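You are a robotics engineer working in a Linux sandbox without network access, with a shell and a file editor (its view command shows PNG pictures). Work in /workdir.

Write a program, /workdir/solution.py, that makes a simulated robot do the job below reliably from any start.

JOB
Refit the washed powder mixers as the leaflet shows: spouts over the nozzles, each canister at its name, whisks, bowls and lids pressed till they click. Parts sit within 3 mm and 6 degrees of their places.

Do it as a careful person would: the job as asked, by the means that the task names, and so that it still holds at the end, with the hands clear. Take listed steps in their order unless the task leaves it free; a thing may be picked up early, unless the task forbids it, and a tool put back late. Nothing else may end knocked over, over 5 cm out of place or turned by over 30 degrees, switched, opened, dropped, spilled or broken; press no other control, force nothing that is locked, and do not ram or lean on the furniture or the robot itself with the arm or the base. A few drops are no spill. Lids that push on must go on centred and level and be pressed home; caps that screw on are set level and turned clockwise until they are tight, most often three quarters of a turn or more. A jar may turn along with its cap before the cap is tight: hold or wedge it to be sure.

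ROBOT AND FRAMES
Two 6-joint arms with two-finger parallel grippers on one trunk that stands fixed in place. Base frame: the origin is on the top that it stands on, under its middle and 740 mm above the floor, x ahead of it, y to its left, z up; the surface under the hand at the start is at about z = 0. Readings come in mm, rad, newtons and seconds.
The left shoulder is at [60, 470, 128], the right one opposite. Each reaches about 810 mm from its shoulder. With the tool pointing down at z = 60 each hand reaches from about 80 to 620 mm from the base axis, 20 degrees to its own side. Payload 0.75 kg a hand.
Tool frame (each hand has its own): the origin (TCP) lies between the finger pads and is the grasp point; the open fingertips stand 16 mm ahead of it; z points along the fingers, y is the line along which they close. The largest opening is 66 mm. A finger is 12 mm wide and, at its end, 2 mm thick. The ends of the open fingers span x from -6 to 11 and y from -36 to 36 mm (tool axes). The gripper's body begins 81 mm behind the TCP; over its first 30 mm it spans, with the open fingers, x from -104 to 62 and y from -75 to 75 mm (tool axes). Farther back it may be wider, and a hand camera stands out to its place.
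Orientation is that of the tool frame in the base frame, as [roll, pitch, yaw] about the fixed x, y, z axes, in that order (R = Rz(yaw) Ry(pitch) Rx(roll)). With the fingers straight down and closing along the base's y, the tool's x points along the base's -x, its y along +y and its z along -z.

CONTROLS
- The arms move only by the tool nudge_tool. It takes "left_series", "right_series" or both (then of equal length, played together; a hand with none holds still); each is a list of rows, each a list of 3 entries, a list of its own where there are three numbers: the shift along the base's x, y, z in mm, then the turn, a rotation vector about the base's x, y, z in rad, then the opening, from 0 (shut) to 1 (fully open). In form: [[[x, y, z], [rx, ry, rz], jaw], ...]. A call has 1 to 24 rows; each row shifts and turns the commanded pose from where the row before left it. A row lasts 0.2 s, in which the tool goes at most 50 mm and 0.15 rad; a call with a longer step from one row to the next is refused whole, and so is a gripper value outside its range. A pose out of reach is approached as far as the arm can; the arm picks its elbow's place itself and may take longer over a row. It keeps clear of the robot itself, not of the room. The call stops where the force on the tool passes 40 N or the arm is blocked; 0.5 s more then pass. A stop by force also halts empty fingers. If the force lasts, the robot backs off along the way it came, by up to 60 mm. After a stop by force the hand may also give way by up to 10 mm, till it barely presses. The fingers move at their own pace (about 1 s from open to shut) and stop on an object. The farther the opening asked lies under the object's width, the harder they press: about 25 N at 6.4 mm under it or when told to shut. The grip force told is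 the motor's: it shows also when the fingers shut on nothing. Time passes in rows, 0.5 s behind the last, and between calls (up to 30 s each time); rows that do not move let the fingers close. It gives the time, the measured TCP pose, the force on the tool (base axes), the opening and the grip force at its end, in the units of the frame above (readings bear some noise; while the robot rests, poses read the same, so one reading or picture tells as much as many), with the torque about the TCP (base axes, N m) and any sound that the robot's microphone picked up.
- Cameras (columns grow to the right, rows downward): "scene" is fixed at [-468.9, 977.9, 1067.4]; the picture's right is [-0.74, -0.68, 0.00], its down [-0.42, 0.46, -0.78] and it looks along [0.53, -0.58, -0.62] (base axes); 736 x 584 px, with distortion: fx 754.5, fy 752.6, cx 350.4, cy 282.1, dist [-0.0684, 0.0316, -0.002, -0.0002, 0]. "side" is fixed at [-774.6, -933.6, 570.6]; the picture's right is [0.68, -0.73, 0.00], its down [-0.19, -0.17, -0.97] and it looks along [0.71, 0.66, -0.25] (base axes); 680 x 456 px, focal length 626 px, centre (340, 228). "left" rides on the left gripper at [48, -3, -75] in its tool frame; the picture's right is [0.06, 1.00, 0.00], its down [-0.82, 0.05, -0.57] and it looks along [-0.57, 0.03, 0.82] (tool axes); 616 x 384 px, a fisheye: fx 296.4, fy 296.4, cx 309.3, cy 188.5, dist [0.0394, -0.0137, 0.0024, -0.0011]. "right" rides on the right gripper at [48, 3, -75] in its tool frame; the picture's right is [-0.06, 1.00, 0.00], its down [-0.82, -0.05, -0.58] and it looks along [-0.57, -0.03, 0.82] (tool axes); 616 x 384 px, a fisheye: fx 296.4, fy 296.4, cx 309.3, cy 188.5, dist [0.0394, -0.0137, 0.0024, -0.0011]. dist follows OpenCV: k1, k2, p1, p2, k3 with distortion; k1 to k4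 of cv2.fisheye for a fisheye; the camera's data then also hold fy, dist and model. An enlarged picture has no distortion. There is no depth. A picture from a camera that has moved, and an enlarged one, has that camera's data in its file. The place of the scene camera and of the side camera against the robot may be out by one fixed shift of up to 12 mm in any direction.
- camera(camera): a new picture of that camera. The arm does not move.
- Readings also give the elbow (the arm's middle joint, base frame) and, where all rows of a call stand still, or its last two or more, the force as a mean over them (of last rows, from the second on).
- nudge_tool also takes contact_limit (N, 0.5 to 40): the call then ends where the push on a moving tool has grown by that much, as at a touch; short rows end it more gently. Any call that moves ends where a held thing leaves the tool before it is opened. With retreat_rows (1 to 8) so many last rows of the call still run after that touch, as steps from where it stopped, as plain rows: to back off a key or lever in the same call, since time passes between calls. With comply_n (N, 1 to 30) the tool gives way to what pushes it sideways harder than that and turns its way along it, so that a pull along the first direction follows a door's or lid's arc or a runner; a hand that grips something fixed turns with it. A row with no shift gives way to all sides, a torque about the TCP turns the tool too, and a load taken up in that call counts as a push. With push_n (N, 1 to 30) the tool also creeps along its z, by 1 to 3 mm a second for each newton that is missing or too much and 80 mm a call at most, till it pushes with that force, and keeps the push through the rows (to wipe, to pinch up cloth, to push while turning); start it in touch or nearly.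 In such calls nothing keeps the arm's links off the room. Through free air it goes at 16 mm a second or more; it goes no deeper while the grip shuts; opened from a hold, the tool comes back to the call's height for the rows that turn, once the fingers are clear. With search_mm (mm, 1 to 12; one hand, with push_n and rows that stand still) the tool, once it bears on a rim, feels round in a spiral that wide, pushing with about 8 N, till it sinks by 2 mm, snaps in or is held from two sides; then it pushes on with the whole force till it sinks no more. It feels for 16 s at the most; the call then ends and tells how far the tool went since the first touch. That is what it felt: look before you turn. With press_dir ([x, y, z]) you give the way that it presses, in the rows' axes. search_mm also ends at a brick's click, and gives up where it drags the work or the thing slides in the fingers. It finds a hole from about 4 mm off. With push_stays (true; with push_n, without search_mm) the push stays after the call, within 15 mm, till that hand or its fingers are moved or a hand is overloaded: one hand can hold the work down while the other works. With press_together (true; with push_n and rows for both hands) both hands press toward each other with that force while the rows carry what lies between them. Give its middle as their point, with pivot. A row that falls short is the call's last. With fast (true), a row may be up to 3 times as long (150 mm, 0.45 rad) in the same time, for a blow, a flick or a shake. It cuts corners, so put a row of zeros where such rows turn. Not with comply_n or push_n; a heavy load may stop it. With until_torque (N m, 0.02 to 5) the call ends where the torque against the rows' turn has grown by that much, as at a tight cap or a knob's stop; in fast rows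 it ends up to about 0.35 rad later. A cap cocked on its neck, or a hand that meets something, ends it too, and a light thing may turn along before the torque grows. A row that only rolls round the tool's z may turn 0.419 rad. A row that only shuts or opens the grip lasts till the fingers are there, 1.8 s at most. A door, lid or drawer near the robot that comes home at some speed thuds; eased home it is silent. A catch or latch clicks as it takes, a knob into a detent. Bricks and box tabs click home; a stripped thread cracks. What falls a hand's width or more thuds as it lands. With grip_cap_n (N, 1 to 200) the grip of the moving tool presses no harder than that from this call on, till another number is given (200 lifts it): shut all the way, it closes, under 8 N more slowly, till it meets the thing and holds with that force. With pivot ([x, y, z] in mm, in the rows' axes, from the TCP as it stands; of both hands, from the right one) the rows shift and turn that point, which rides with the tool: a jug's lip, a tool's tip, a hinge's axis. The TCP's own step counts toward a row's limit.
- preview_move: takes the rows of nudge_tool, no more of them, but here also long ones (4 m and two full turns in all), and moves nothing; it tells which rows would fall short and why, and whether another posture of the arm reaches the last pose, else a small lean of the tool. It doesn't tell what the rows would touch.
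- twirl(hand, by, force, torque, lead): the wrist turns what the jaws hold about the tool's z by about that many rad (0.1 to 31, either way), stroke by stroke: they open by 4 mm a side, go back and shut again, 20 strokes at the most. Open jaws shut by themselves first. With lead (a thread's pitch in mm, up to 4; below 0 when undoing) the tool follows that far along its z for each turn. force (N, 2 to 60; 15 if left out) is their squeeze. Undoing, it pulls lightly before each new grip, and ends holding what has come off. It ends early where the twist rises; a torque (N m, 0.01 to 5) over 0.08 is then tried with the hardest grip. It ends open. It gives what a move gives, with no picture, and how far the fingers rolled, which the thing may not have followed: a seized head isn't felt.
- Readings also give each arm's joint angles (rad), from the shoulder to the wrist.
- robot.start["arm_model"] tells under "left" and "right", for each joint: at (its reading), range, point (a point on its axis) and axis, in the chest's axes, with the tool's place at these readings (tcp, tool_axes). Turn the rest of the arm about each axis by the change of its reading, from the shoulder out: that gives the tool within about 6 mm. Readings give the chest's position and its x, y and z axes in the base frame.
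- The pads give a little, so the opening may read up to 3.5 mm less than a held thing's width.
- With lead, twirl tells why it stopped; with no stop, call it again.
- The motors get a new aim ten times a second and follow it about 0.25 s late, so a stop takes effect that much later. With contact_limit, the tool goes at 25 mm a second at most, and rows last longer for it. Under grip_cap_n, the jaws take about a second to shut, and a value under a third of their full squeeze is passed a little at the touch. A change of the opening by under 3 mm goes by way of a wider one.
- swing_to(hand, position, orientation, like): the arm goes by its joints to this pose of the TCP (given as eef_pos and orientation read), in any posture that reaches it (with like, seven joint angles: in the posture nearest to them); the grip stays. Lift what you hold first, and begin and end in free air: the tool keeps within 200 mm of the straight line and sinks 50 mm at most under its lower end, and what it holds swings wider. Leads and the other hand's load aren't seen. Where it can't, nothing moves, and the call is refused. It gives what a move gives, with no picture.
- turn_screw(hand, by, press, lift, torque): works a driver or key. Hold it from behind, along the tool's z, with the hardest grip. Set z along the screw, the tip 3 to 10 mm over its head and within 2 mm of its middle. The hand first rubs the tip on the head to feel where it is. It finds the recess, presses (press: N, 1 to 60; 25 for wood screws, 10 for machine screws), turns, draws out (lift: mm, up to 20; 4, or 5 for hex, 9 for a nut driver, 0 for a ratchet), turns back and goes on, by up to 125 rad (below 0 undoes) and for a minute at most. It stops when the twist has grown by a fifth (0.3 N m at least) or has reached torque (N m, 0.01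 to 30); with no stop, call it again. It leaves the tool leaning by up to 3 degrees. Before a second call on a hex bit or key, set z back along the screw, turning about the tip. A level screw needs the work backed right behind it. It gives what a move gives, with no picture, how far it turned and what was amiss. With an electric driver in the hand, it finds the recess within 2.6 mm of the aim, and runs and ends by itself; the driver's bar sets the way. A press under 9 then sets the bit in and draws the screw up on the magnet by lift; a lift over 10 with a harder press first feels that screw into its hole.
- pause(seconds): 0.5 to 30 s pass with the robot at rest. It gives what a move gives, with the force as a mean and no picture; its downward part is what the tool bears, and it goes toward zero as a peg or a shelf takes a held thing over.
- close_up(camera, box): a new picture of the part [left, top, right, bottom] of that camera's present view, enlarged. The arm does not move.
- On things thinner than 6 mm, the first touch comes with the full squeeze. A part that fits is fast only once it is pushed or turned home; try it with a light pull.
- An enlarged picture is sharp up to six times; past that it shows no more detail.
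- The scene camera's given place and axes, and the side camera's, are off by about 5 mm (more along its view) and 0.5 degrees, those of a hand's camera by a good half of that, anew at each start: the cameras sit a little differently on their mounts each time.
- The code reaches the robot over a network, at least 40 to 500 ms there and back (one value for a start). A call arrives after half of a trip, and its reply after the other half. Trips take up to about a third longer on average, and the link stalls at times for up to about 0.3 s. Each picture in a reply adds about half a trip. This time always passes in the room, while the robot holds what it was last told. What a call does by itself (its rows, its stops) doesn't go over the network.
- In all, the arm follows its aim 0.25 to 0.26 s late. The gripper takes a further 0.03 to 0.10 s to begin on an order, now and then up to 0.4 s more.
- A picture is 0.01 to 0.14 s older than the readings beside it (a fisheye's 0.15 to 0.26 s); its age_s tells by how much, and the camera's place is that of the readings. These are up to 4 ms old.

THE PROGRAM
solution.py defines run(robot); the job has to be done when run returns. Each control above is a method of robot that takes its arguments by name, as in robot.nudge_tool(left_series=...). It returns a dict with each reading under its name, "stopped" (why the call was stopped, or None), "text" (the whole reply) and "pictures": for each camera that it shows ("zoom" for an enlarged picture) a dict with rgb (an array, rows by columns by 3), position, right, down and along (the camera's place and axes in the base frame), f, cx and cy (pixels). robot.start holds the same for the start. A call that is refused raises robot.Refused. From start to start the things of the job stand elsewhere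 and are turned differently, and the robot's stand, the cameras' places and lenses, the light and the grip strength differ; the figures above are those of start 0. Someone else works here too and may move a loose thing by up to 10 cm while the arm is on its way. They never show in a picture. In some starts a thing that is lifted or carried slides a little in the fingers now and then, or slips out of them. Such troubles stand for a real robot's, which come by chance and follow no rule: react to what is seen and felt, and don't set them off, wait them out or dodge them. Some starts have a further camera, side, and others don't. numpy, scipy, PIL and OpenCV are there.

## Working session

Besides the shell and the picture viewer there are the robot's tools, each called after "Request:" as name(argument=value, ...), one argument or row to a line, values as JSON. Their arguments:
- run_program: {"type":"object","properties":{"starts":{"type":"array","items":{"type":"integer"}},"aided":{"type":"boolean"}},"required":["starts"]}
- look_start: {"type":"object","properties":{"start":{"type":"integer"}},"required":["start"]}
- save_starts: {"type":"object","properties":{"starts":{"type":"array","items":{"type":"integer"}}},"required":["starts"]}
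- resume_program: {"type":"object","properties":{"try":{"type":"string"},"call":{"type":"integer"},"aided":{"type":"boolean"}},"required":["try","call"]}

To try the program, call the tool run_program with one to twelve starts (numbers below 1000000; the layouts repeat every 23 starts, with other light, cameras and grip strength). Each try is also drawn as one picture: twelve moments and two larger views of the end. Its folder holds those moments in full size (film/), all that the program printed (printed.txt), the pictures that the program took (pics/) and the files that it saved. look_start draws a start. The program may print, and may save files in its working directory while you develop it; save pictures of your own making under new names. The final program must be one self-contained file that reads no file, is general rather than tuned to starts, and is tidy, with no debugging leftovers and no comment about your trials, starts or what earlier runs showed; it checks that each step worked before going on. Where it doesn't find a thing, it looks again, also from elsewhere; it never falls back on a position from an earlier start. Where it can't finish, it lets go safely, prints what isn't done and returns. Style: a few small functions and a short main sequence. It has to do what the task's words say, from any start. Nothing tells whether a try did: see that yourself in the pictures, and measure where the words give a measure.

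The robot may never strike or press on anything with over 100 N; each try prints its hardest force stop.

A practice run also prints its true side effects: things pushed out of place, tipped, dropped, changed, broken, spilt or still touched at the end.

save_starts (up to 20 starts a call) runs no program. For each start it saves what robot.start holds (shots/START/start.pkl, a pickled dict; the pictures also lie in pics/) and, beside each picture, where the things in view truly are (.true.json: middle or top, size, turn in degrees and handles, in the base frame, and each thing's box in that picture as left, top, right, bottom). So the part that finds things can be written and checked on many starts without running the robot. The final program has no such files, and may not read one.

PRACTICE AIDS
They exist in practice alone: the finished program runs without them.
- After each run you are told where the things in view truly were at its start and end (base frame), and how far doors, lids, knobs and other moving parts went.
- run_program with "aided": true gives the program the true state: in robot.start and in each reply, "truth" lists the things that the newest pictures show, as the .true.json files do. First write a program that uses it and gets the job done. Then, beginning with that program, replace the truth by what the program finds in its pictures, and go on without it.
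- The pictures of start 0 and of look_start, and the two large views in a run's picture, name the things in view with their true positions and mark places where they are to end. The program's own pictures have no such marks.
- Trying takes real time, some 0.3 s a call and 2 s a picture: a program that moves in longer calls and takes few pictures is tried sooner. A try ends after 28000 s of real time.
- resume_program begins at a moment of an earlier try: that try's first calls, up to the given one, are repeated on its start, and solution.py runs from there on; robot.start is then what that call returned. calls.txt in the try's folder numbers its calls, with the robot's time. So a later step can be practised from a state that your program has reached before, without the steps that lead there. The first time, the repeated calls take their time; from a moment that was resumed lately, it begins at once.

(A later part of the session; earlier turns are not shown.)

```bash
mkdir -p /workdir/dev; cd /workdir
cat > dev/kin.py <<'E'
import numpy as np, pickle, os
from scipy.spatial.transform import Rotation as Rot
def rv(v): return Rot.from_rotvec(v).as_matrix()
def vr(R): return Rot.from_matrix(R).as_rotvec()
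def pose(R=None,p=(0,0,0)):
    T=np.eye(4); T[:3,3]=p
    if R is not None: T[:3,:3]=R
    return T
def inv(T): return pose(T[:3,:3].T,-T[:3,:3].T@T[:3,3])
def unit(v): v=np.asarray(v,float); return v/np.linalg.norm(v)
def ortho(M):
    u,_,vt=np.linalg.svd(M); return u@vt
def read_pose(r,h): return pose(Rot.from_euler('xyz',r[h+'_orientation']).as_matrix(),r[h+'_eef_pos'])
def read_q(r,h): return np.array(r[h+'_joint angles'])[[0,1,3,4,5,6]]
def cam_pose(p): return pose(ortho(np.array([p['right'],p['down'],p['along']]).T),p['position'])
class Kin:
    def __init__(s,start,h):
        m=start['arm_model'][h]; i=[0,1,3,4,5,6]
        s.at=np.array(m['at'])[i]; s.rng=np.array(m['range'])[i]
        s.pt=np.array(m['point'])[i]+[0,0,128]; s.ax=np.array([unit(a) for a in np.array(m['axis'])[i]])
        s.T0=pose(ortho(np.array(m['tool_axes']).T),np.array(m['tcp'])+[0,0,128])
    def chain(s,q):
        T=np.eye(4); P=[];A=[]
        for j in range(6):
            P.append(T[:3,:3]@s.pt[j]+T[:3,3]); A.append(T[:3,:3]@s.ax[j])
            R=rv(s.ax[j]*(q[j]-s.at[j])); T=T@pose(R,s.pt[j]-R@s.pt[j])
        return T@s.T0,np.array(P),np.array(A)
    def fk(s,q): return s.chain(q)[0]
    def jac(s,q):
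        T,P,A=s.chain(q); return np.vstack([np.cross(A,T[:3,3]-P).T,A.T])
    def ik(s,T,q):
        q=np.array(q,float); W=np.diag([1,1,1,200,200,200.])
        for _ in range(60):
            F=s.fk(q); e=np.r_[T[:3,3]-F[:3,3],vr(T[:3,:3]@F[:3,:3].T)]
            if np.linalg.norm(W@e)<.01: return q
            J=W@s.jac(q); d=np.linalg.solve(J.T@J+4*np.eye(6),J.T@W@e)
            q=q+d*min(1,.3/np.abs(d).max())
        return None
class Arm:
    def __init__(s,robot,h):
        s.robot=robot; s.h=h; s.k=Kin(robot.start,h); s.r=robot.start
        s.cmd=read_pose(s.r,h); s.qc=s.k.ik(s.cmd,read_q(s.r,h)); s.jaw=1
    def send(s,Ts,**kw):
        for i in range(0,len(Ts),24):
            rows=[]
            for T in Ts[i:i+24]:
                rows.append([(T[:3,3]-s.cmd[:3,3]).tolist(),vr(T[:3,:3]@s.cmd[:3,:3].T).tolist(),s.jaw]); s.cmd=T
            s.r=s.robot.nudge_tool(**{s.h+'_series':rows},**kw)
            if s.r['stopped']: print('STOP',s.r['stopped']); break
        return s.r
    def goq(s,q):
        n=1
        while True:
            Ts=[s.k.fk(s.qc+(q-s.qc)*i/n) for i in range(n+1)]
            if all(np.linalg.norm(a[:3,3]-b[:3,3])<40 and np.linalg.norm(vr(a[:3,:3]@b[:3,:3].T))<.14 for a,b in zip(Ts,Ts[1:])): break
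            n+=1
        s.qc=q; return s.send(Ts[1:])
    def go(s,T):
        q=s.k.ik(T,s.qc)
        if q is None or (q<s.k.rng[:,0]).any() or (q>s.k.rng[:,1]).any(): print('no ik',q); return None
        return s.goq(q)
def tool(p,az,tilt,roll=0):
    """tool z leans by tilt toward azimuth az; camera side toward the shoulder when roll=0"""
    R=rv([0,0,az])@rv([0,-tilt,0])@np.diag([-1,1,-1.])@rv([0,0,roll])
    return pose(R,p)
E
cat > solution.py <<'E'
import sys; sys.path.insert(0,'/workdir/dev')
from kin import *
def run(robot):
    L=Arm(robot,'left'); R=Arm(robot,'right'); log=[]
    for a in (L,R):
        print(a.k.fk(read_q(a.r,a.h))-read_pose(a.r,a.h))
        print(inv(read_pose(a.r,a.h))@cam_pose(robot.start['pictures'][a.h]))
    def shot(a,box=(140,0,470,250)):
        r=robot.camera(camera=a.h); z=robot.close_up(camera=a.h,box=list(box))
        log.append(dict(h=a.h,r={k:v for k,v in a.r.items() if k!='pictures'},qc=a.qc.copy(),full=r['pictures'][a.h],zoom=z['pictures']['zoom']))
        print(len(log)-1,a.h,a.r[a.h+'_eef_pos'],np.round(read_q(a.r,a.h)-a.qc,4))
    d=np.radians
    R.go(tool([300,-400,300],0,0))
    for p,az,t in [((340,60,230),0,10),((320,60,150),0,10),((320,100,120),-30,20),((290,30,120),-30,25),((260,60,170),0,30),((420,80,230),-20,25),((350,140,200),-70,25),((420,170,220),-90,20)]:
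        if L.go(tool(p,d(az),d(t))): shot(L)
    L.go(tool([330,250,230],d(-40),0))
    for p,az,t in [((260,222,60),-20,0),((245,322,50),-20,0),((200,75,60),-20,0),((200,300,200),-20,0),((350,470,200),0,0),((465,366,120),0,0)]:
        if L.go(tool(p,d(az),d(t))): shot(L,(190,20,430,220))
    L.go(tool([300,400,300],0,0))
    for p,az,t in [((340,0,230),40,25),((300,-20,150),60,30),((370,-116,130),30,10),((385,-250,130),0,0),((265,-160,90),20,0),((300,-250,220),20,0),((330,-400,200),0,0)]:
        if R.go(tool(p,d(az),d(t))): shot(R,(170,10,450,240))
    pickle.dump(log,open('log.pkl','wb'))
E
```

```text
(no output)
```

Request:
run_program(
  starts=[0],
)

```text
start 0: the program ran to its end; ended at 68 s after 66 calls; force stops 0; side effects: none; picture: runs/005_start0/film.png
truly, at the start (base frame, mm): bowl seal middle [393.0, 256.0, 5.0], turned -44.0 degrees; drink nozzle middle [77.0, -49.0, 17.0], turned -94.0 degrees; steam trap middle [176.0, 75.0, 10.0], turned 144.0 degrees; matcha canister middle [310.0, -399.0, 50.0], turned 59.0 degrees; bowl seal middle [230.0, 326.0, 5.0], turned -166.0 degrees; drink nozzle middle [246.0, -175.0, 25.0], turned -91.0 degrees; steam trap middle [56.0, 228.0, 10.0], turned 138.0 degrees; cocoa canister middle [352.0, 473.0, 50.0], turned 10.0 degrees; whisk wheel middle [246.0, 227.0, 13.0], turned 52.0 degrees; mixer bowl middle [351.0, -116.0, 31.0], turned 145.0 degrees; canister lid middle [523.0, -195.0, 14.0], turned 130.0 degrees; whisk wheel middle [523.0, 226.0, 13.0], turned 165.0 degrees; mixer bowl middle [366.0, -252.0, 31.0], turned -87.0 degrees; canister lid middle [465.0, 366.0, 14.0], turned -19.0 degrees; nozzle stand middle [246.0, -148.0, 11.0], turned -91.0 degrees
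truly, at the end (base frame, mm): bowl seal middle [393.0, 256.0, 5.0], turned -44.0 degrees; drink nozzle middle [77.0, -49.0, 17.0], turned -94.0 degrees; steam trap middle [176.0, 75.0, 10.0], turned 144.0 degrees; matcha canister middle [310.0, -399.0, 50.0], turned 59.0 degrees; bowl seal middle [230.0, 326.0, 5.0], turned -166.0 degrees; drink nozzle middle [246.0, -175.0, 25.0], turned -91.0 degrees; steam trap middle [56.0, 228.0, 10.0], turned 138.0 degrees; cocoa canister middle [352.0, 473.0, 50.0], turned 10.0 degrees; whisk wheel middle [313.0, 254.0, 13.0], turned 46.0 degrees; mixer bowl middle [351.0, -116.0, 31.0], turned 145.0 degrees; canister lid middle [523.0, -195.0, 14.0], turned 130.0 degrees; whisk wheel middle [523.0, 226.0, 13.0], turned 165.0 degrees; mixer bowl middle [366.0, -252.0, 31.0], turned -87.0 degrees; canister lid middle [465.0, 366.0, 14.0], turned -19.0 degrees; nozzle stand middle [246.0, -148.0, 11.0], turned -91.0 degrees; mixer leaflet middle [659.0, 390.0, 133.0], turned -90.0 degrees
00000e+00  0.00000000e+00]]
[[ 5.92995642e-02 -8.17048783e-01 -5.73510983e-01  4.73317055e+01]
 [ 9.98237853e-01  4.97904515e-02  3.22815820e-02 -2.65917718e+00]
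 [ 2.17974349e-03 -5.74414656e-01  8.18561575e-01 -7.43886983e+01]
 [ 0.00000000e+00  0.00000000e+00  0.00000000e+00  1.00000000e+00]]
[[-1.11864145e-05  1.69608190e-04  7.66742212e-04 -1.10922435e-01]
 [ 1.30752043e-04  3.03574726e-05  2.03297106e-03 -2.15965264e-01]
 [-7.78330587e-04  2.02735637e-03 -4.01537825e-05  3.53246679e-01]
 [ 0.00000000e+00  0.00000000e+00  0.00000000e+00  0.00000000e+00]]
[[-5.86837902e-02 -8.16842428e-01 -5.73868156e-01  4.79418612e+01]
 [ 9.98276316e-01 -4.75682266e-02 -3.43753036e-02  2.44183474e+00]
 [ 7.81316023e-04 -5.74896261e-01  8.18225933e-01 -7.52834337e+01]
 [ 0.00000000e+00  0.00000000e+00  0.00000000e+00  1.00000000e+00]]
0 left [334.6, 60.0, 233.7] [ 0.0066 -0.02    0.0189  0.0064 -0.0098  0.0073]
1 left [321.1, 62.3, 142.7] [-0.0071  0.0076  0.0097  0.0052 -0.0031 -0.0051]
2 left [316.0, 100.6, 116.1] [-0.0007  0.0041  0.0028  0.023   0.0067 -0.0143]
3 left [287.2, 38.6, 119.5] [-0.01   -0.0265  0.0356  0.024  -0.0095 -0.0239]
4 left [259.4, 65.3, 159.4] [-0.0031  0.0008  0.0316  0.0006 -0.013  -0.0111]
5 left [416.5, 84.3, 227.6] [-0.004  -0.0158  0.03    0.0098 -0.0056 -0.0024]
6 left [348.7, 139.0, 195.9] [-0.006   0.0198 -0.0176  0.0206  0.0321 -0.01  ]
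7 left [414.9, 173.3, 217.9] [-0.008  -0.0006  0.0075  0.018   0.0255 -0.0006]
8 left [257.7, 225.7, 67.8] [-0.0089 -0.0335  0.0112  0.0115  0.0139 -0.0219]
9 left [241.6, 323.3, 54.8] [-0.0025 -0.0226  0.0019  0.0136  0.0232 -0.0176]
10 left [199.3, 82.5, 61.7] [-0.008  -0.023   0.0289  0.0063 -0.0041 -0.0129]
11 left [197.8, 299.0, 204.9] [ 0.0034 -0.0077 -0.0126  0.0085  0.0139  0.0022]
12 left [343.9, 470.5, 204.0] [-0.0159 -0.0141 -0.0005  0.0189  0.027  -0.0202]
13 left [458.9, 369.5, 120.2] [-0.0143 -0.0159  0.0221  0.0187  0.0033 -0.0215]
14 right [337.5, -4.3, 225.7] [-0.0058 -0.013   0.0302  0.0169 -0.0064 -0.0142]
15 right [299.3, -19.1, 143.0] [-0.005   0.0194 -0.0123  0.0251  0.0195 -0.0192]
16 right [365.0, -118.9, 128.5] [-0.001  -0.0144  0.0271  0.0139 -0.0108 -0.0168]
17 right [383.6, -250.3, 129.5] [-0.002   0.0006  0.0012  0.0045  0.0039 -0.0159]
18 right [266.0, -162.6, 87.1] [-0.0104  0.0027  0.0061  0.0084 -0.004  -0.0111]
19 right [295.7, -248.4, 216.0] [0.0071 0.003  0.0095 0.0086 0.0011 0.0062]
20 right [328.0, -399.4, 201.5] [-0.0036 -0.0035 -0.0025  0.0097  0.0086 -0.0086]
```

```bash
cd /workdir; cat > dev/sheet.py <<'E'
import cv2,numpy as np
def sheet(ims,path,cols=3,w=616,labels=None,rgb=True):
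    out=[]
    h=max(int(i.shape[0]*w/i.shape[1]) for i in ims)
    for n,i in enumerate(ims):
        if rgb: i=i[...,::-1]
        i=cv2.resize(np.ascontiguousarray(i),(w,int(i.shape[0]*w/i.shape[1])),interpolation=cv2.INTER_AREA if w<i.shape[1] else cv2.INTER_CUBIC)
        c=np.zeros((h,w,3),np.uint8); c[:i.shape[0]]=i
        cv2.putText(c,str(labels[n] if labels else n),(5,20),0,.6,(0,255,255),2); out.append(c)
    while len(out)%cols: out.append(out[0]*0)
    cv2.imwrite(path,np.vstack([np.hstack(out[i:i+cols]) for i in range(0,len(out),cols)]))
E
python3 - <<'E'
import sys; sys.path.insert(0,'dev')
from sheet import *; import pickle
L=pickle.load(open('runs/005_start0/log.pkl','rb'))
ids=[0,1,2,3,4,5,6,7,14]
sheet([L[i]['zoom']['rgb'] for i in ids],'pics/a.png',labels=ids)
ids=[8,9,10,12,13,16,17,18,20]
sheet([L[i]['zoom']['rgb'] for i in ids],'pics/b.png',labels=ids)
print([(l['zoom']['rgb'].shape,l['zoom']['f']) for l in L][::5])
E
```

```text
[((616, 616, 3), 429.5), ((616, 616, 3), 429.5), ((616, 616, 3), 647.3), ((616, 616, 3), 534.0), ((616, 616, 3), 534.0)]
```

View /workdir/pics/a.png

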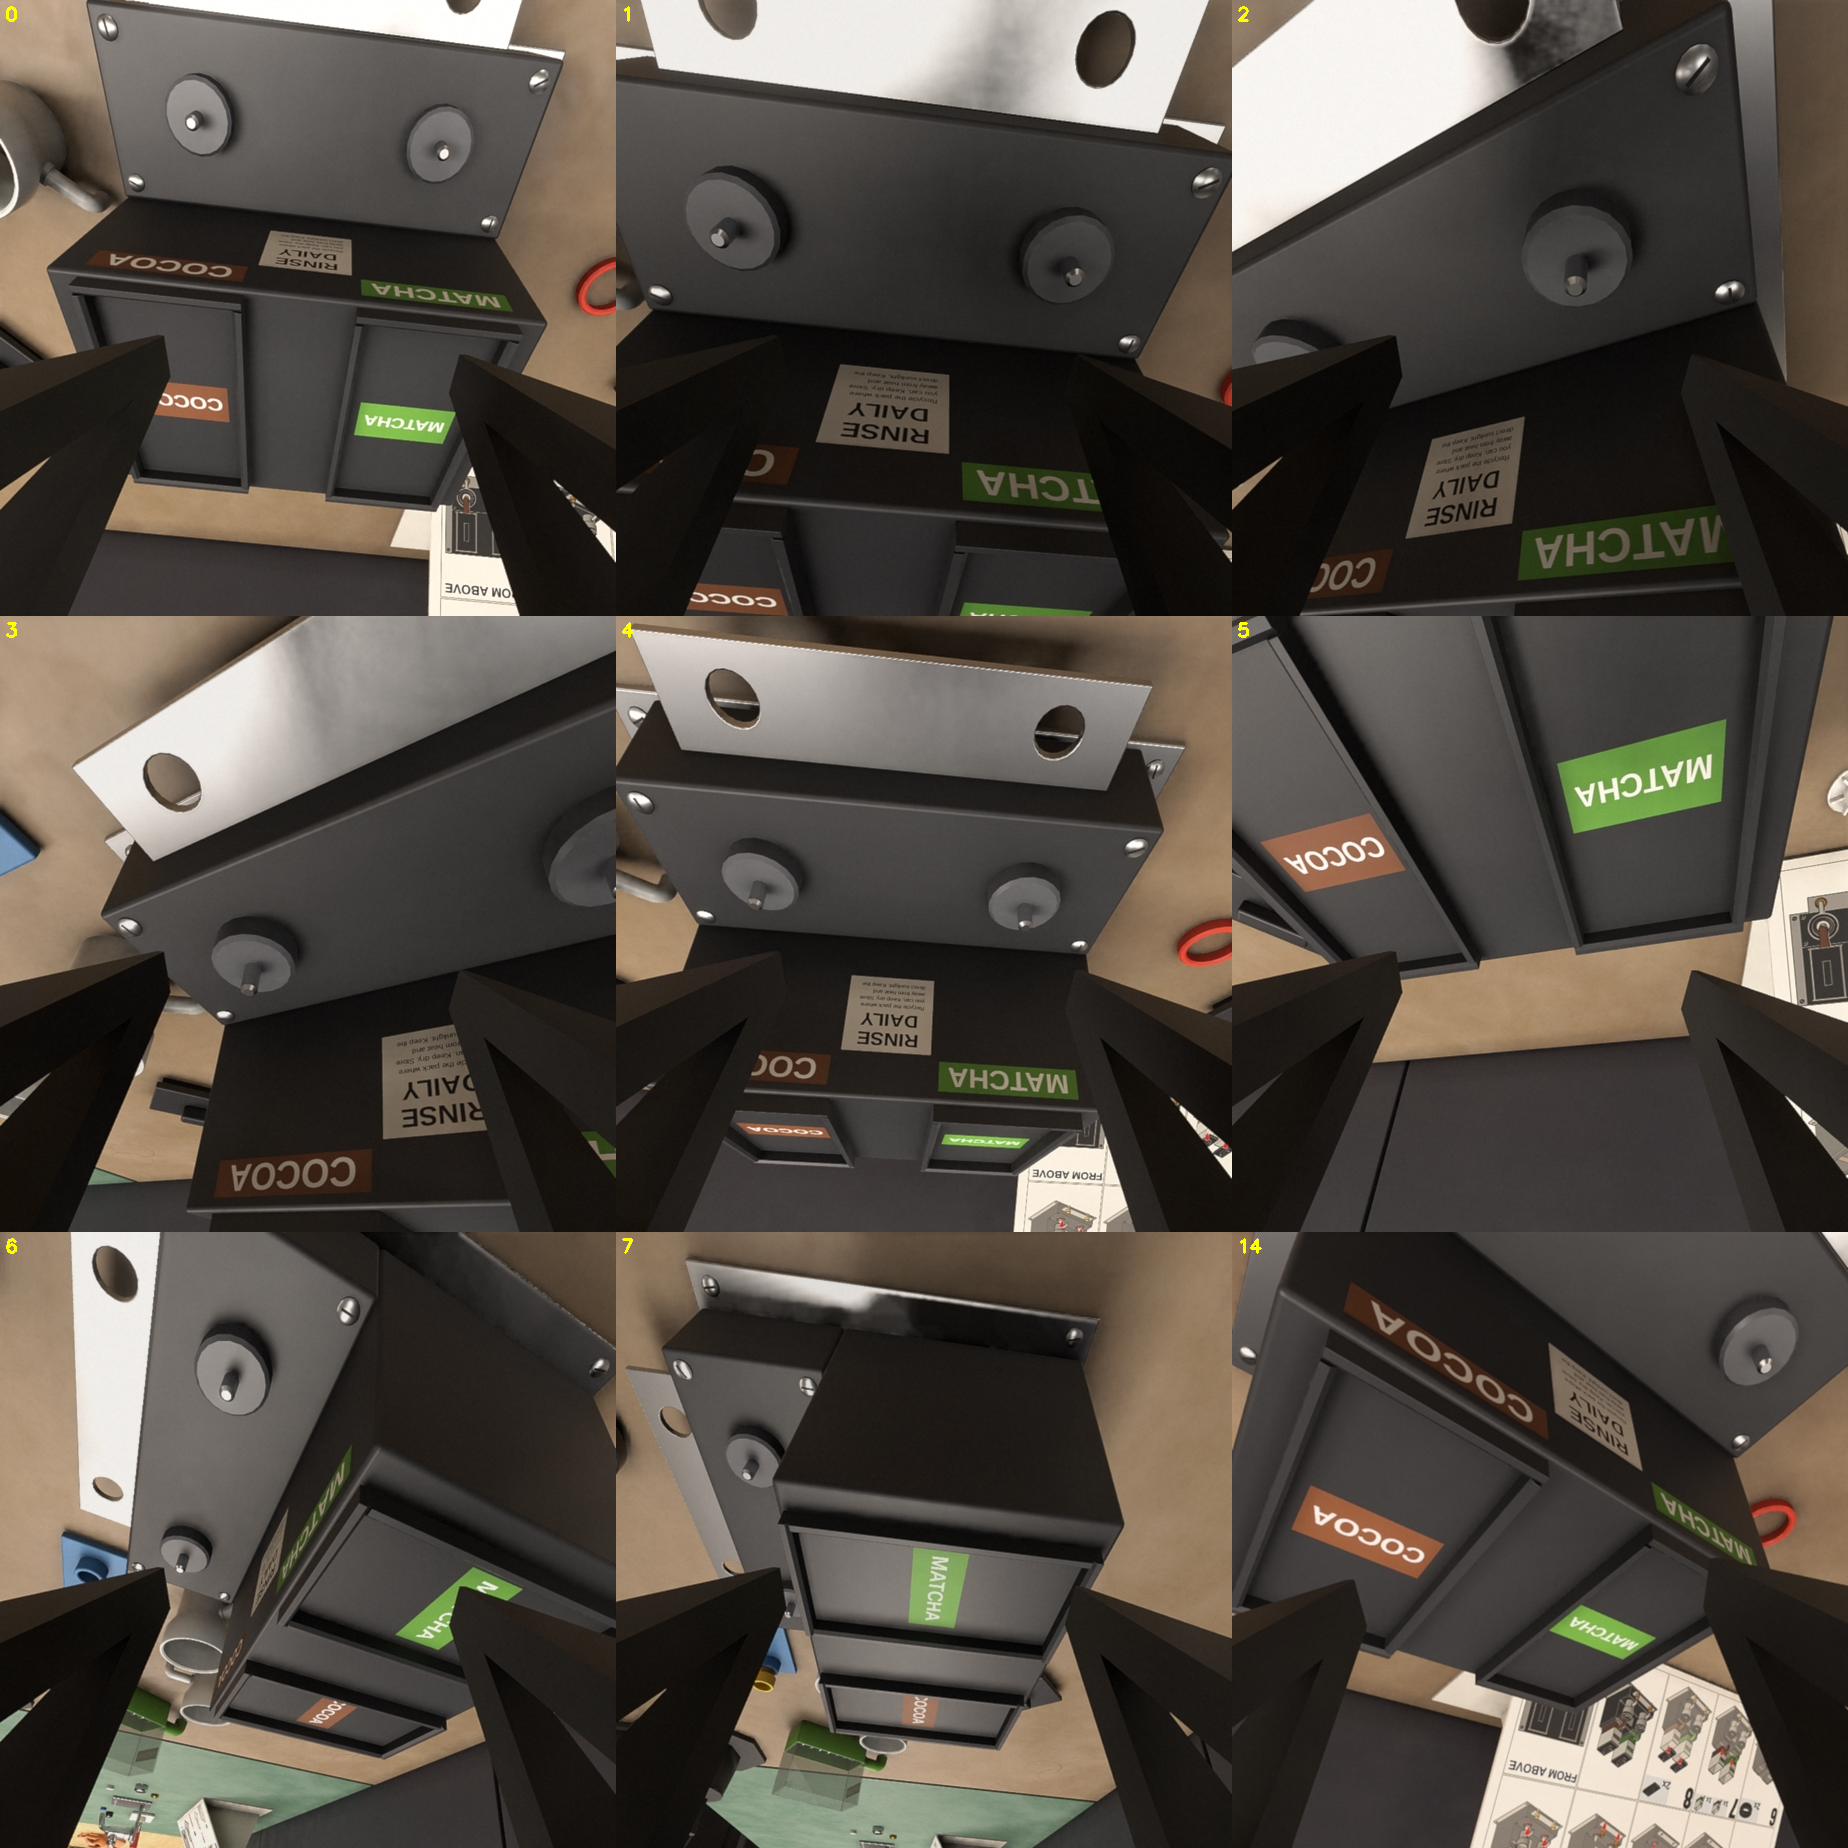

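View /workdir/pics/b.png

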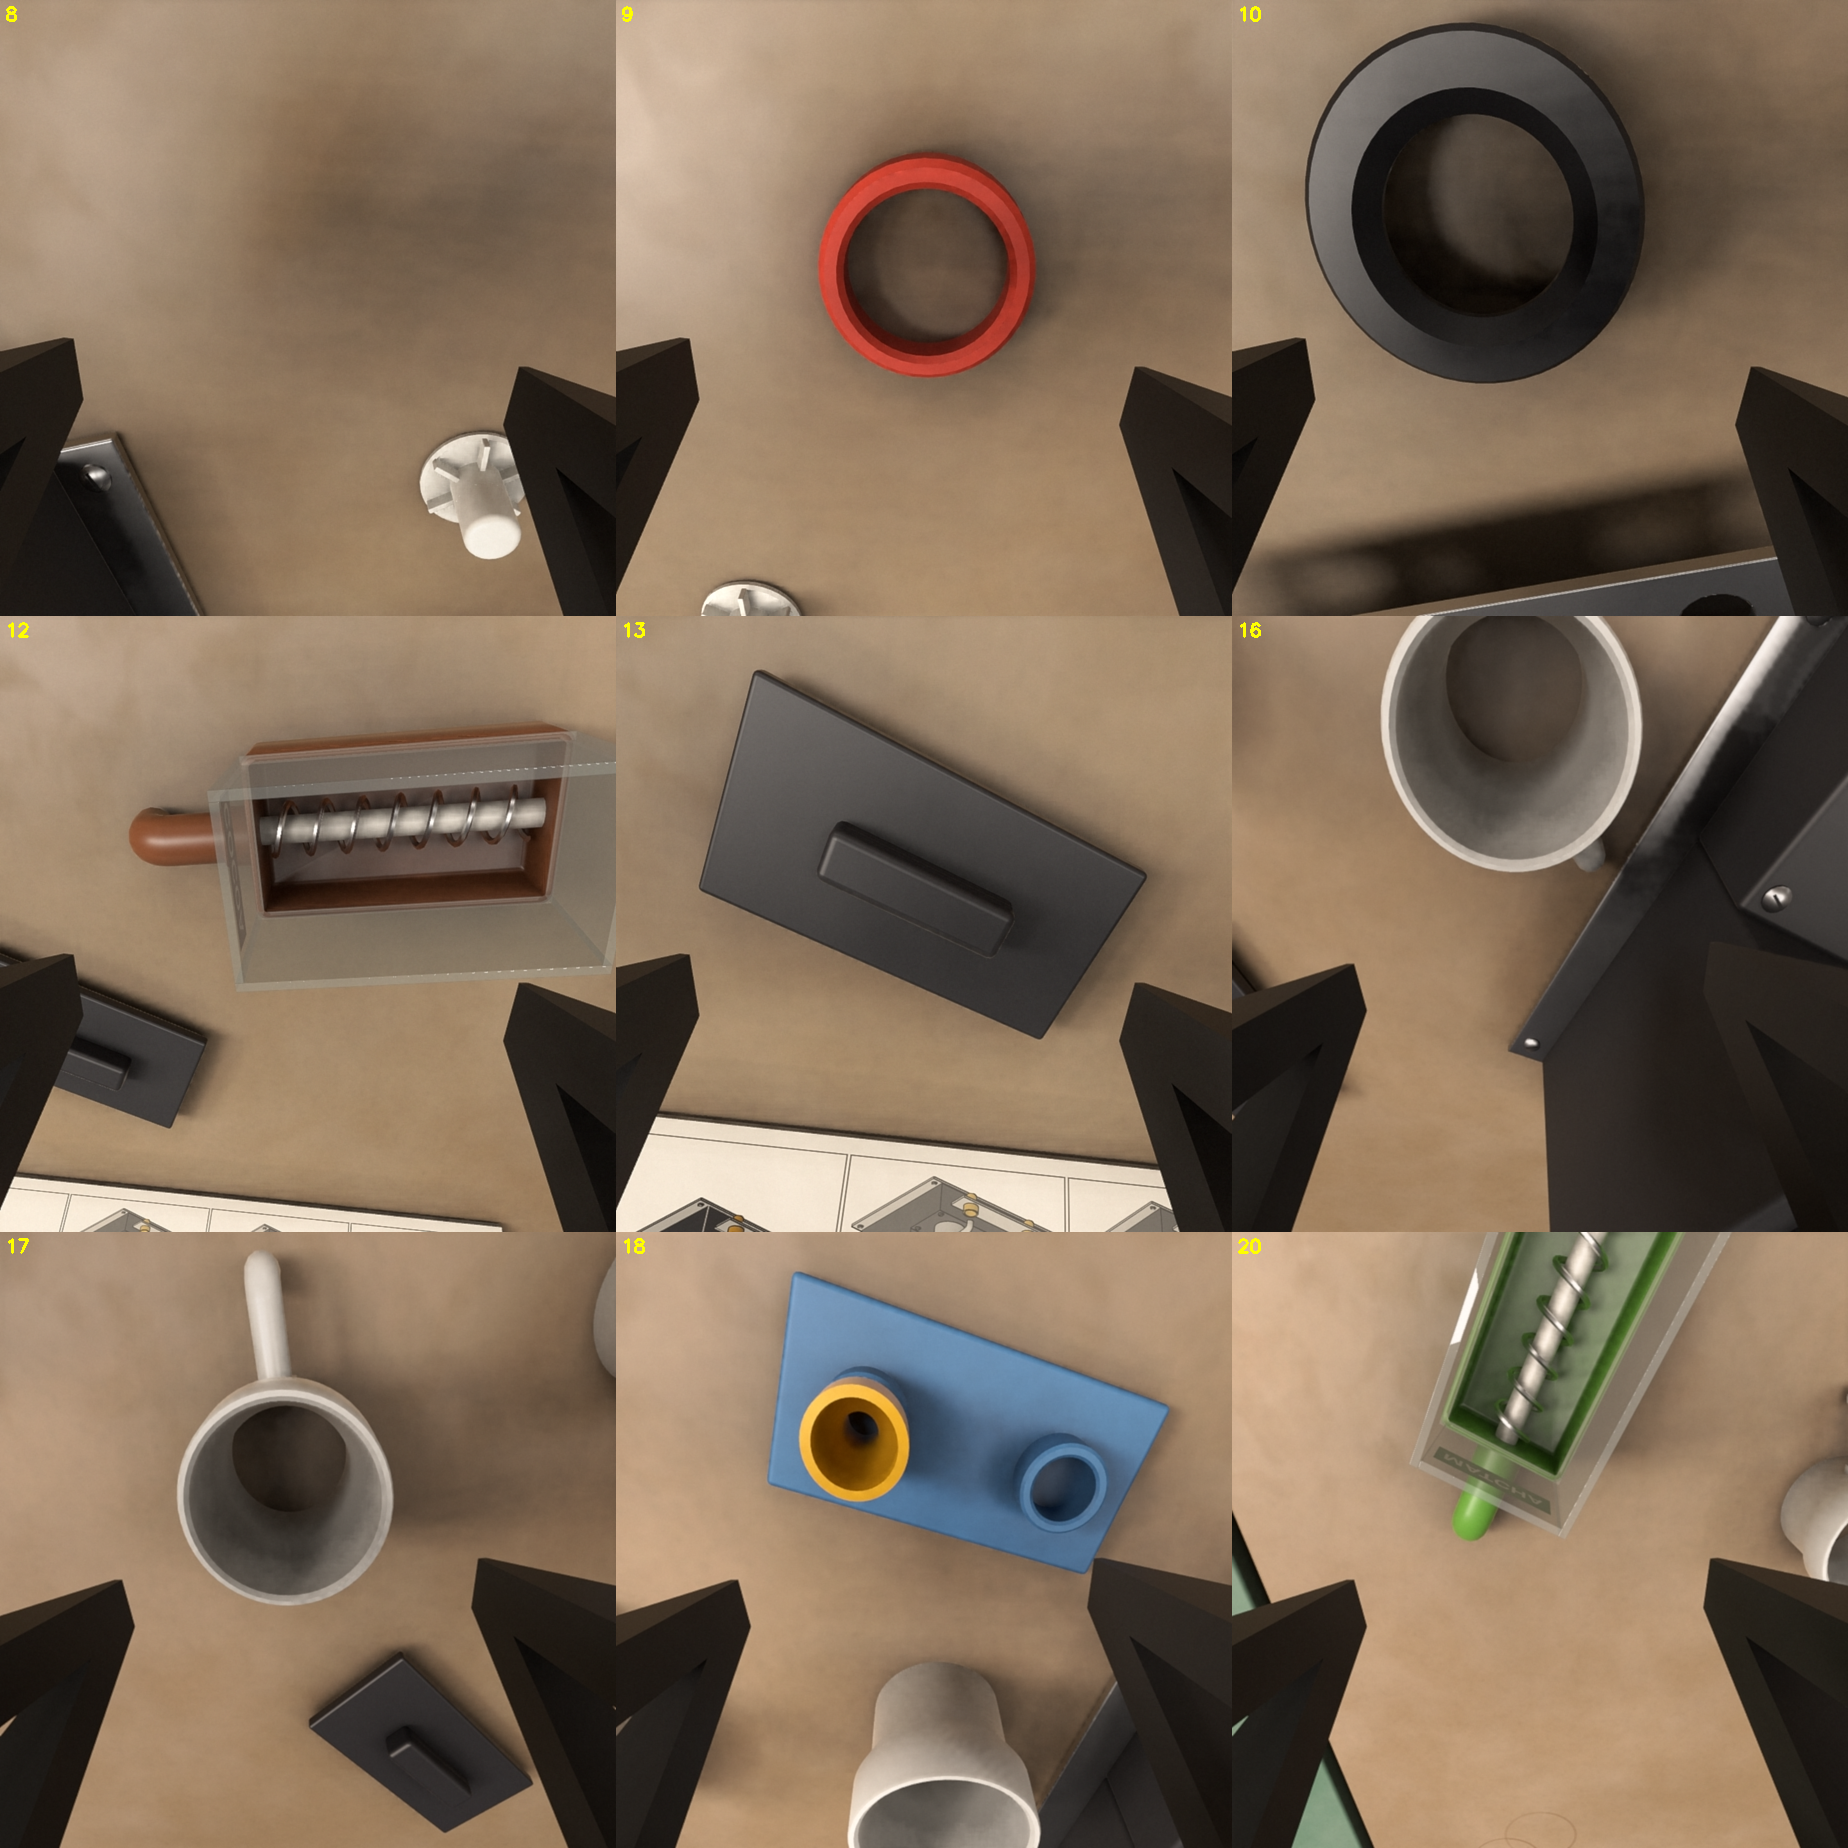

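```bash
cd /workdir; cat > dev/ba0.py <<'E'
import sys; sys.path.insert(0,'/workdir/dev')
from kin import *; from scipy.optimize import least_squares
np.set_printoptions(precision=2,suppress=True,linewidth=170)
L=pickle.load(open('runs/005_start0/log.pkl','rb'))
obs={
0:dict(sFR=(107,27),sFL=(539,80),sBR=(135,182),sBL=(489,223),shR=(191,121),shL=(444,154),mFR=(368,402),mBR=(354,433),mBL=(443,443),cFL=(227,389),cBL=(229,422),rBR=(270,231),rBL=(352,239),rTL=(351,275),rTR=(259,267),fmBR=(362,280),fmBL=(505,296),fmTL=(512,311),fmTR=(361,294),fcBR=(103,251),fcBL=(247,267),fcTL=(245,281),fcTR=(90,264),tFR=(47,270),tFL=(547,323),dFL=(562,61),bayMFR=(357,322),bayCFL=(247,305),bayCBL=(248,492),bayMBR=(326,499),boL=(440,145),boR=(198,116)),
1:dict(sFL=(1207,183),sBR=(659,294),sBL=(1129,344),shR=(718,238),shL=(1074,277),rBR=(841,365),rBL=(949,375),rTL=(949,453),rTR=(816,442),fmBR=(963,463),fmTR=(962,500),fcBL=(798,448),fcTL=(790,484),hL=(1105,49),brBL=(1159,133),brBR=(659,68),boL=(1068,260),boR=(734,222)),
2:dict(sFL=(1696,68),sBL=(1729,291),shL=(1575,286),rBR=(1432,433),rBL=(1524,417),rTL=(1513,523),rTR=(1406,538),fmBR=(1521,532),fmTR=(1518,580),fcBL=(1392,549),fcTL=(1383,591),boL=(1577,260)),
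3:dict(sFR=(128,927),sBR=(225,1015),shR=(248,990),hR=(172,782),brFR=(73,767),brBR=(153,861),rBR=(382,1037),rTR=(384,1139),fcBL=(371,1150),fcTL=(372,1191),fcBR=(221,1160),fcTR=(215,1196),tFR=(187,1210),dFR=(101,914),boR=(250,963)),
4:dict(sFR=(641,802),sFL=(1136,847),sBR=(705,915),sBL=(1079,946),shR=(754,903),shL=(1024,924),hR=(733,698),hL=(1059,732),brFL=(1152,686),brBL=(1107,790),brBR=(682,749),rBR=(852,976),rBL=(934,981),rTL=(931,1055),rTR=(841,1050),fmBR=(941,1061),fmBL=(1076,1071),fmTL=(1079,1099),fmTR=(938,1091),fcBL=(830,1055),fcTL=(827,1084),dFL=(1163,830),pFL=(1185,747),mFR=(943,1134),mBR=(941,1145),mFL=(1030,1138),mBL=(1021,1148),bayMBR=(921,1169),bayCBL=(853,1166),boL=(1024,904),boR=(760,880)),
5:dict(mFR=(1557,764),mFL=(1726,719),mBL=(1722,801),mBR=(1574,833),cFL=(1372,814),cBL=(1405,872),cBR=(1303,892),cFR=(1262,841),bayMBR=(1579,952),bayMBL=(1742,930),bayCBL=(1479,966)),
6:dict(sBL=(348,1310),shL=(227,1393),shR=(180,1562),hL=(115,1273),hR=(108,1488),brFR=(81,1509),sBR=(223,1597),mBL=(522,1582),mFL=(484,1568),mFR=(397,1634),bayCBR=(384,1756),bayCBL=(445,1728),tFL=(374,1446),boL=(232,1378)),
7:dict(sFL=(682,1369),sBL=(808,1386),shL=(747,1473),hL=(675,1420),mFL=(914,1548),mBL=(969,1554),mBR=(955,1628),mFR=(910,1623),cFL=(903,1694),cBL=(939,1697),cBR=(934,1725),cFR=(901,1722),pFL=(687,1260),pBL=(1099,1319),tBL=(1123,1523),tFL=(773,1483),brFL=(626,1367),bayMFL=(780,1521),bayMBL=(1104,1563),bayCBR=(999,1749),bayCFR=(829,1734),dFL=(662,1350)),
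14:dict(shL=(1765,1366),sBL=(1740,1443),cFR=(1310,1486),cFL=(1444,1539),cBL=(1420,1578),cBR=(1292,1528),mFR=(1577,1606),mFL=(1655,1637),mBL=(1630,1659),mBR=(1549,1630),rBR=(1549,1343),rBL=(1626,1402),rTL=(1642,1470),rTR=(1562,1417),fcBR=(1352,1283),fcTR=(1344,1312),fcTL=(1548,1438),fcBL=(1543,1409),bayCFL=(1547,1470),bayMBR=(1476,1678),tFR=(1280,1293)),
}
ids=list(obs); names=sorted({n for o in obs.values() for n in o})
names=[n for n in names if sum(n in o for o in obs.values())>=2]
cams=[cam_pose(L[i]['zoom']) for i in ids]
def proj(T,p,X):
    c=(X-T[:3,3])@T[:3,:3]; return np.array([p['cx']+p['f']*c[0]/c[2],p['cy']+p['f']*c[1]/c[2]])
def cam(x,k): d=x[6*k:6*k+6]; return pose(rv(d[3:]/100)@cams[k][:3,:3],cams[k][:3,3]+d[:3])
def res(x):
    r=[]; X=x[6*len(ids):].reshape(-1,3)
    for k,i in enumerate(ids):
        T=cam(x,k); off=np.array([616*(k%3),616*(k//3)])
        for n,uv in obs[i].items():
            if n in names: r+=list(proj(T,L[i]['zoom'],X[names.index(n)])-(np.array(uv)-off))
        r+=list(x[6*k:6*k+3]/15)+list(x[6*k+3:6*k+6]/8)
    return np.array(r)
x0=np.r_[np.zeros(6*len(ids)),np.tile([380,60,60.],len(names))]
s=least_squares(res,x0,loss='soft_l1'); print(np.sqrt(np.mean(res(s.x)**2)),np.abs(res(s.x)).max())
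X=dict(zip(names,s.x[6*len(ids):].reshape(-1,3)))
ey=unit(X['sFL']+X['sBL']-X['sFR']-X['sBR']); ex=X['sBL']+X['sBR']-X['sFL']-X['sFR']; ex=unit(ex-ey*(ex@ey)); M=pose(np.array([ex,ey,np.cross(ex,ey)]).T,(X['boL']+X['boR'])/2)
print(M)
for n in names: print(n,(inv(M)@np.r_[X[n],1])[:3])
print(s.x[:6*len(ids)].reshape(-1,6))
pickle.dump((ids,[inv(M)@cam(s.x,k) for k in range(len(ids))],M),open('dev/ba0.pkl','wb'))
E
python3 dev/ba0.py
```

```text
1.1852260261714789 9.9222219136268
[[  1.     0.02   0.   315.81]
 [ -0.02   1.    -0.02  52.76]
 [ -0.01   0.02   1.    61.32]
 [  0.     0.     0.     1.  ]]
bayCBL [161.54 -22.59  85.63]
bayCBR [163.64 -90.84  83.96]
bayCFL [ 44.44 -20.89  80.14]
bayMBL [162.71  88.35  84.95]
bayMBR [163.63  23.24  83.67]
boL [ 0.2  55.38  0.24]
boR [ -0.2  -55.38  -0.24]
brBL [-33.82  80.19 -27.51]
brBR [-33.9  -79.55 -27.06]
brFL [-67.04  79.97 -28.42]
brFR [-66.88 -79.7  -28.26]
cBL [113.   -31.95  79.97]
cBR [113.59 -78.71  78.97]
cFL [ 91.72 -32.06  78.56]
cFR [ 91.93 -78.48  78.4 ]
dFL [-32.93  98.97  -8.57]
fcBL [ 39.95 -24.41  58.68]
fcBR [ 40.28 -85.97  58.04]
fcTL [ 39.65 -23.34  72.25]
fcTR [ 40.37 -85.93  71.73]
fmBL [40.23 86.97 58.57]
fmBR [39.49 24.55 59.  ]
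fmTL [39.89 86.5  72.07]
fmTR [39.82 24.15 72.46]
hL [-51.83  55.39 -28.24]
hR [-51.58 -55.31 -28.57]
mBL [113.17  79.    78.28]
mBR [113.75  32.24  78.42]
mFL [91.69 78.57 78.1 ]
mFR [92.14 31.82 77.93]
pFL [-34.49 117.54 -60.14]
rBL [40.48 20.14 15.14]
rBR [ 40.53 -19.84  14.92]
rTL [39.94 20.46 55.41]
rTR [ 40.02 -19.54  55.7 ]
sBL [32.68 92.61 -7.43]
sBR [ 32.48 -92.89  -7.44]
sFL [-25.94  92.23  -7.44]
sFR [-25.73 -92.28  -7.43]
shL [ 0.39 55.32 11.44]
shR [  0.19 -55.33  11.83]
tFL [40.39 99.17 77.59]
tFR [ 42.04 -99.66  76.64]
[[-1.36 -2.18 -1.27 -0.46 -0.24  1.23]
 [-0.66  0.36 -2.17 -0.59 -0.17  1.73]
 [ 0.21  0.64 -2.18 -1.06 -0.64  2.35]
 [-0.21  1.62 -2.69 -1.23  1.02  1.58]
 [-0.68  2.64 -2.39 -1.38  0.66  0.78]
 [ 3.15 -3.77  1.92 -1.14  2.08  1.36]
 [ 3.04 -2.54  2.67 -0.18  1.29  1.84]
 [ 3.29 -3.44  2.77 -0.15  1.18  2.43]
 [-7.32  7.16  3.4   4.22 -1.95 -4.9 ]]
```

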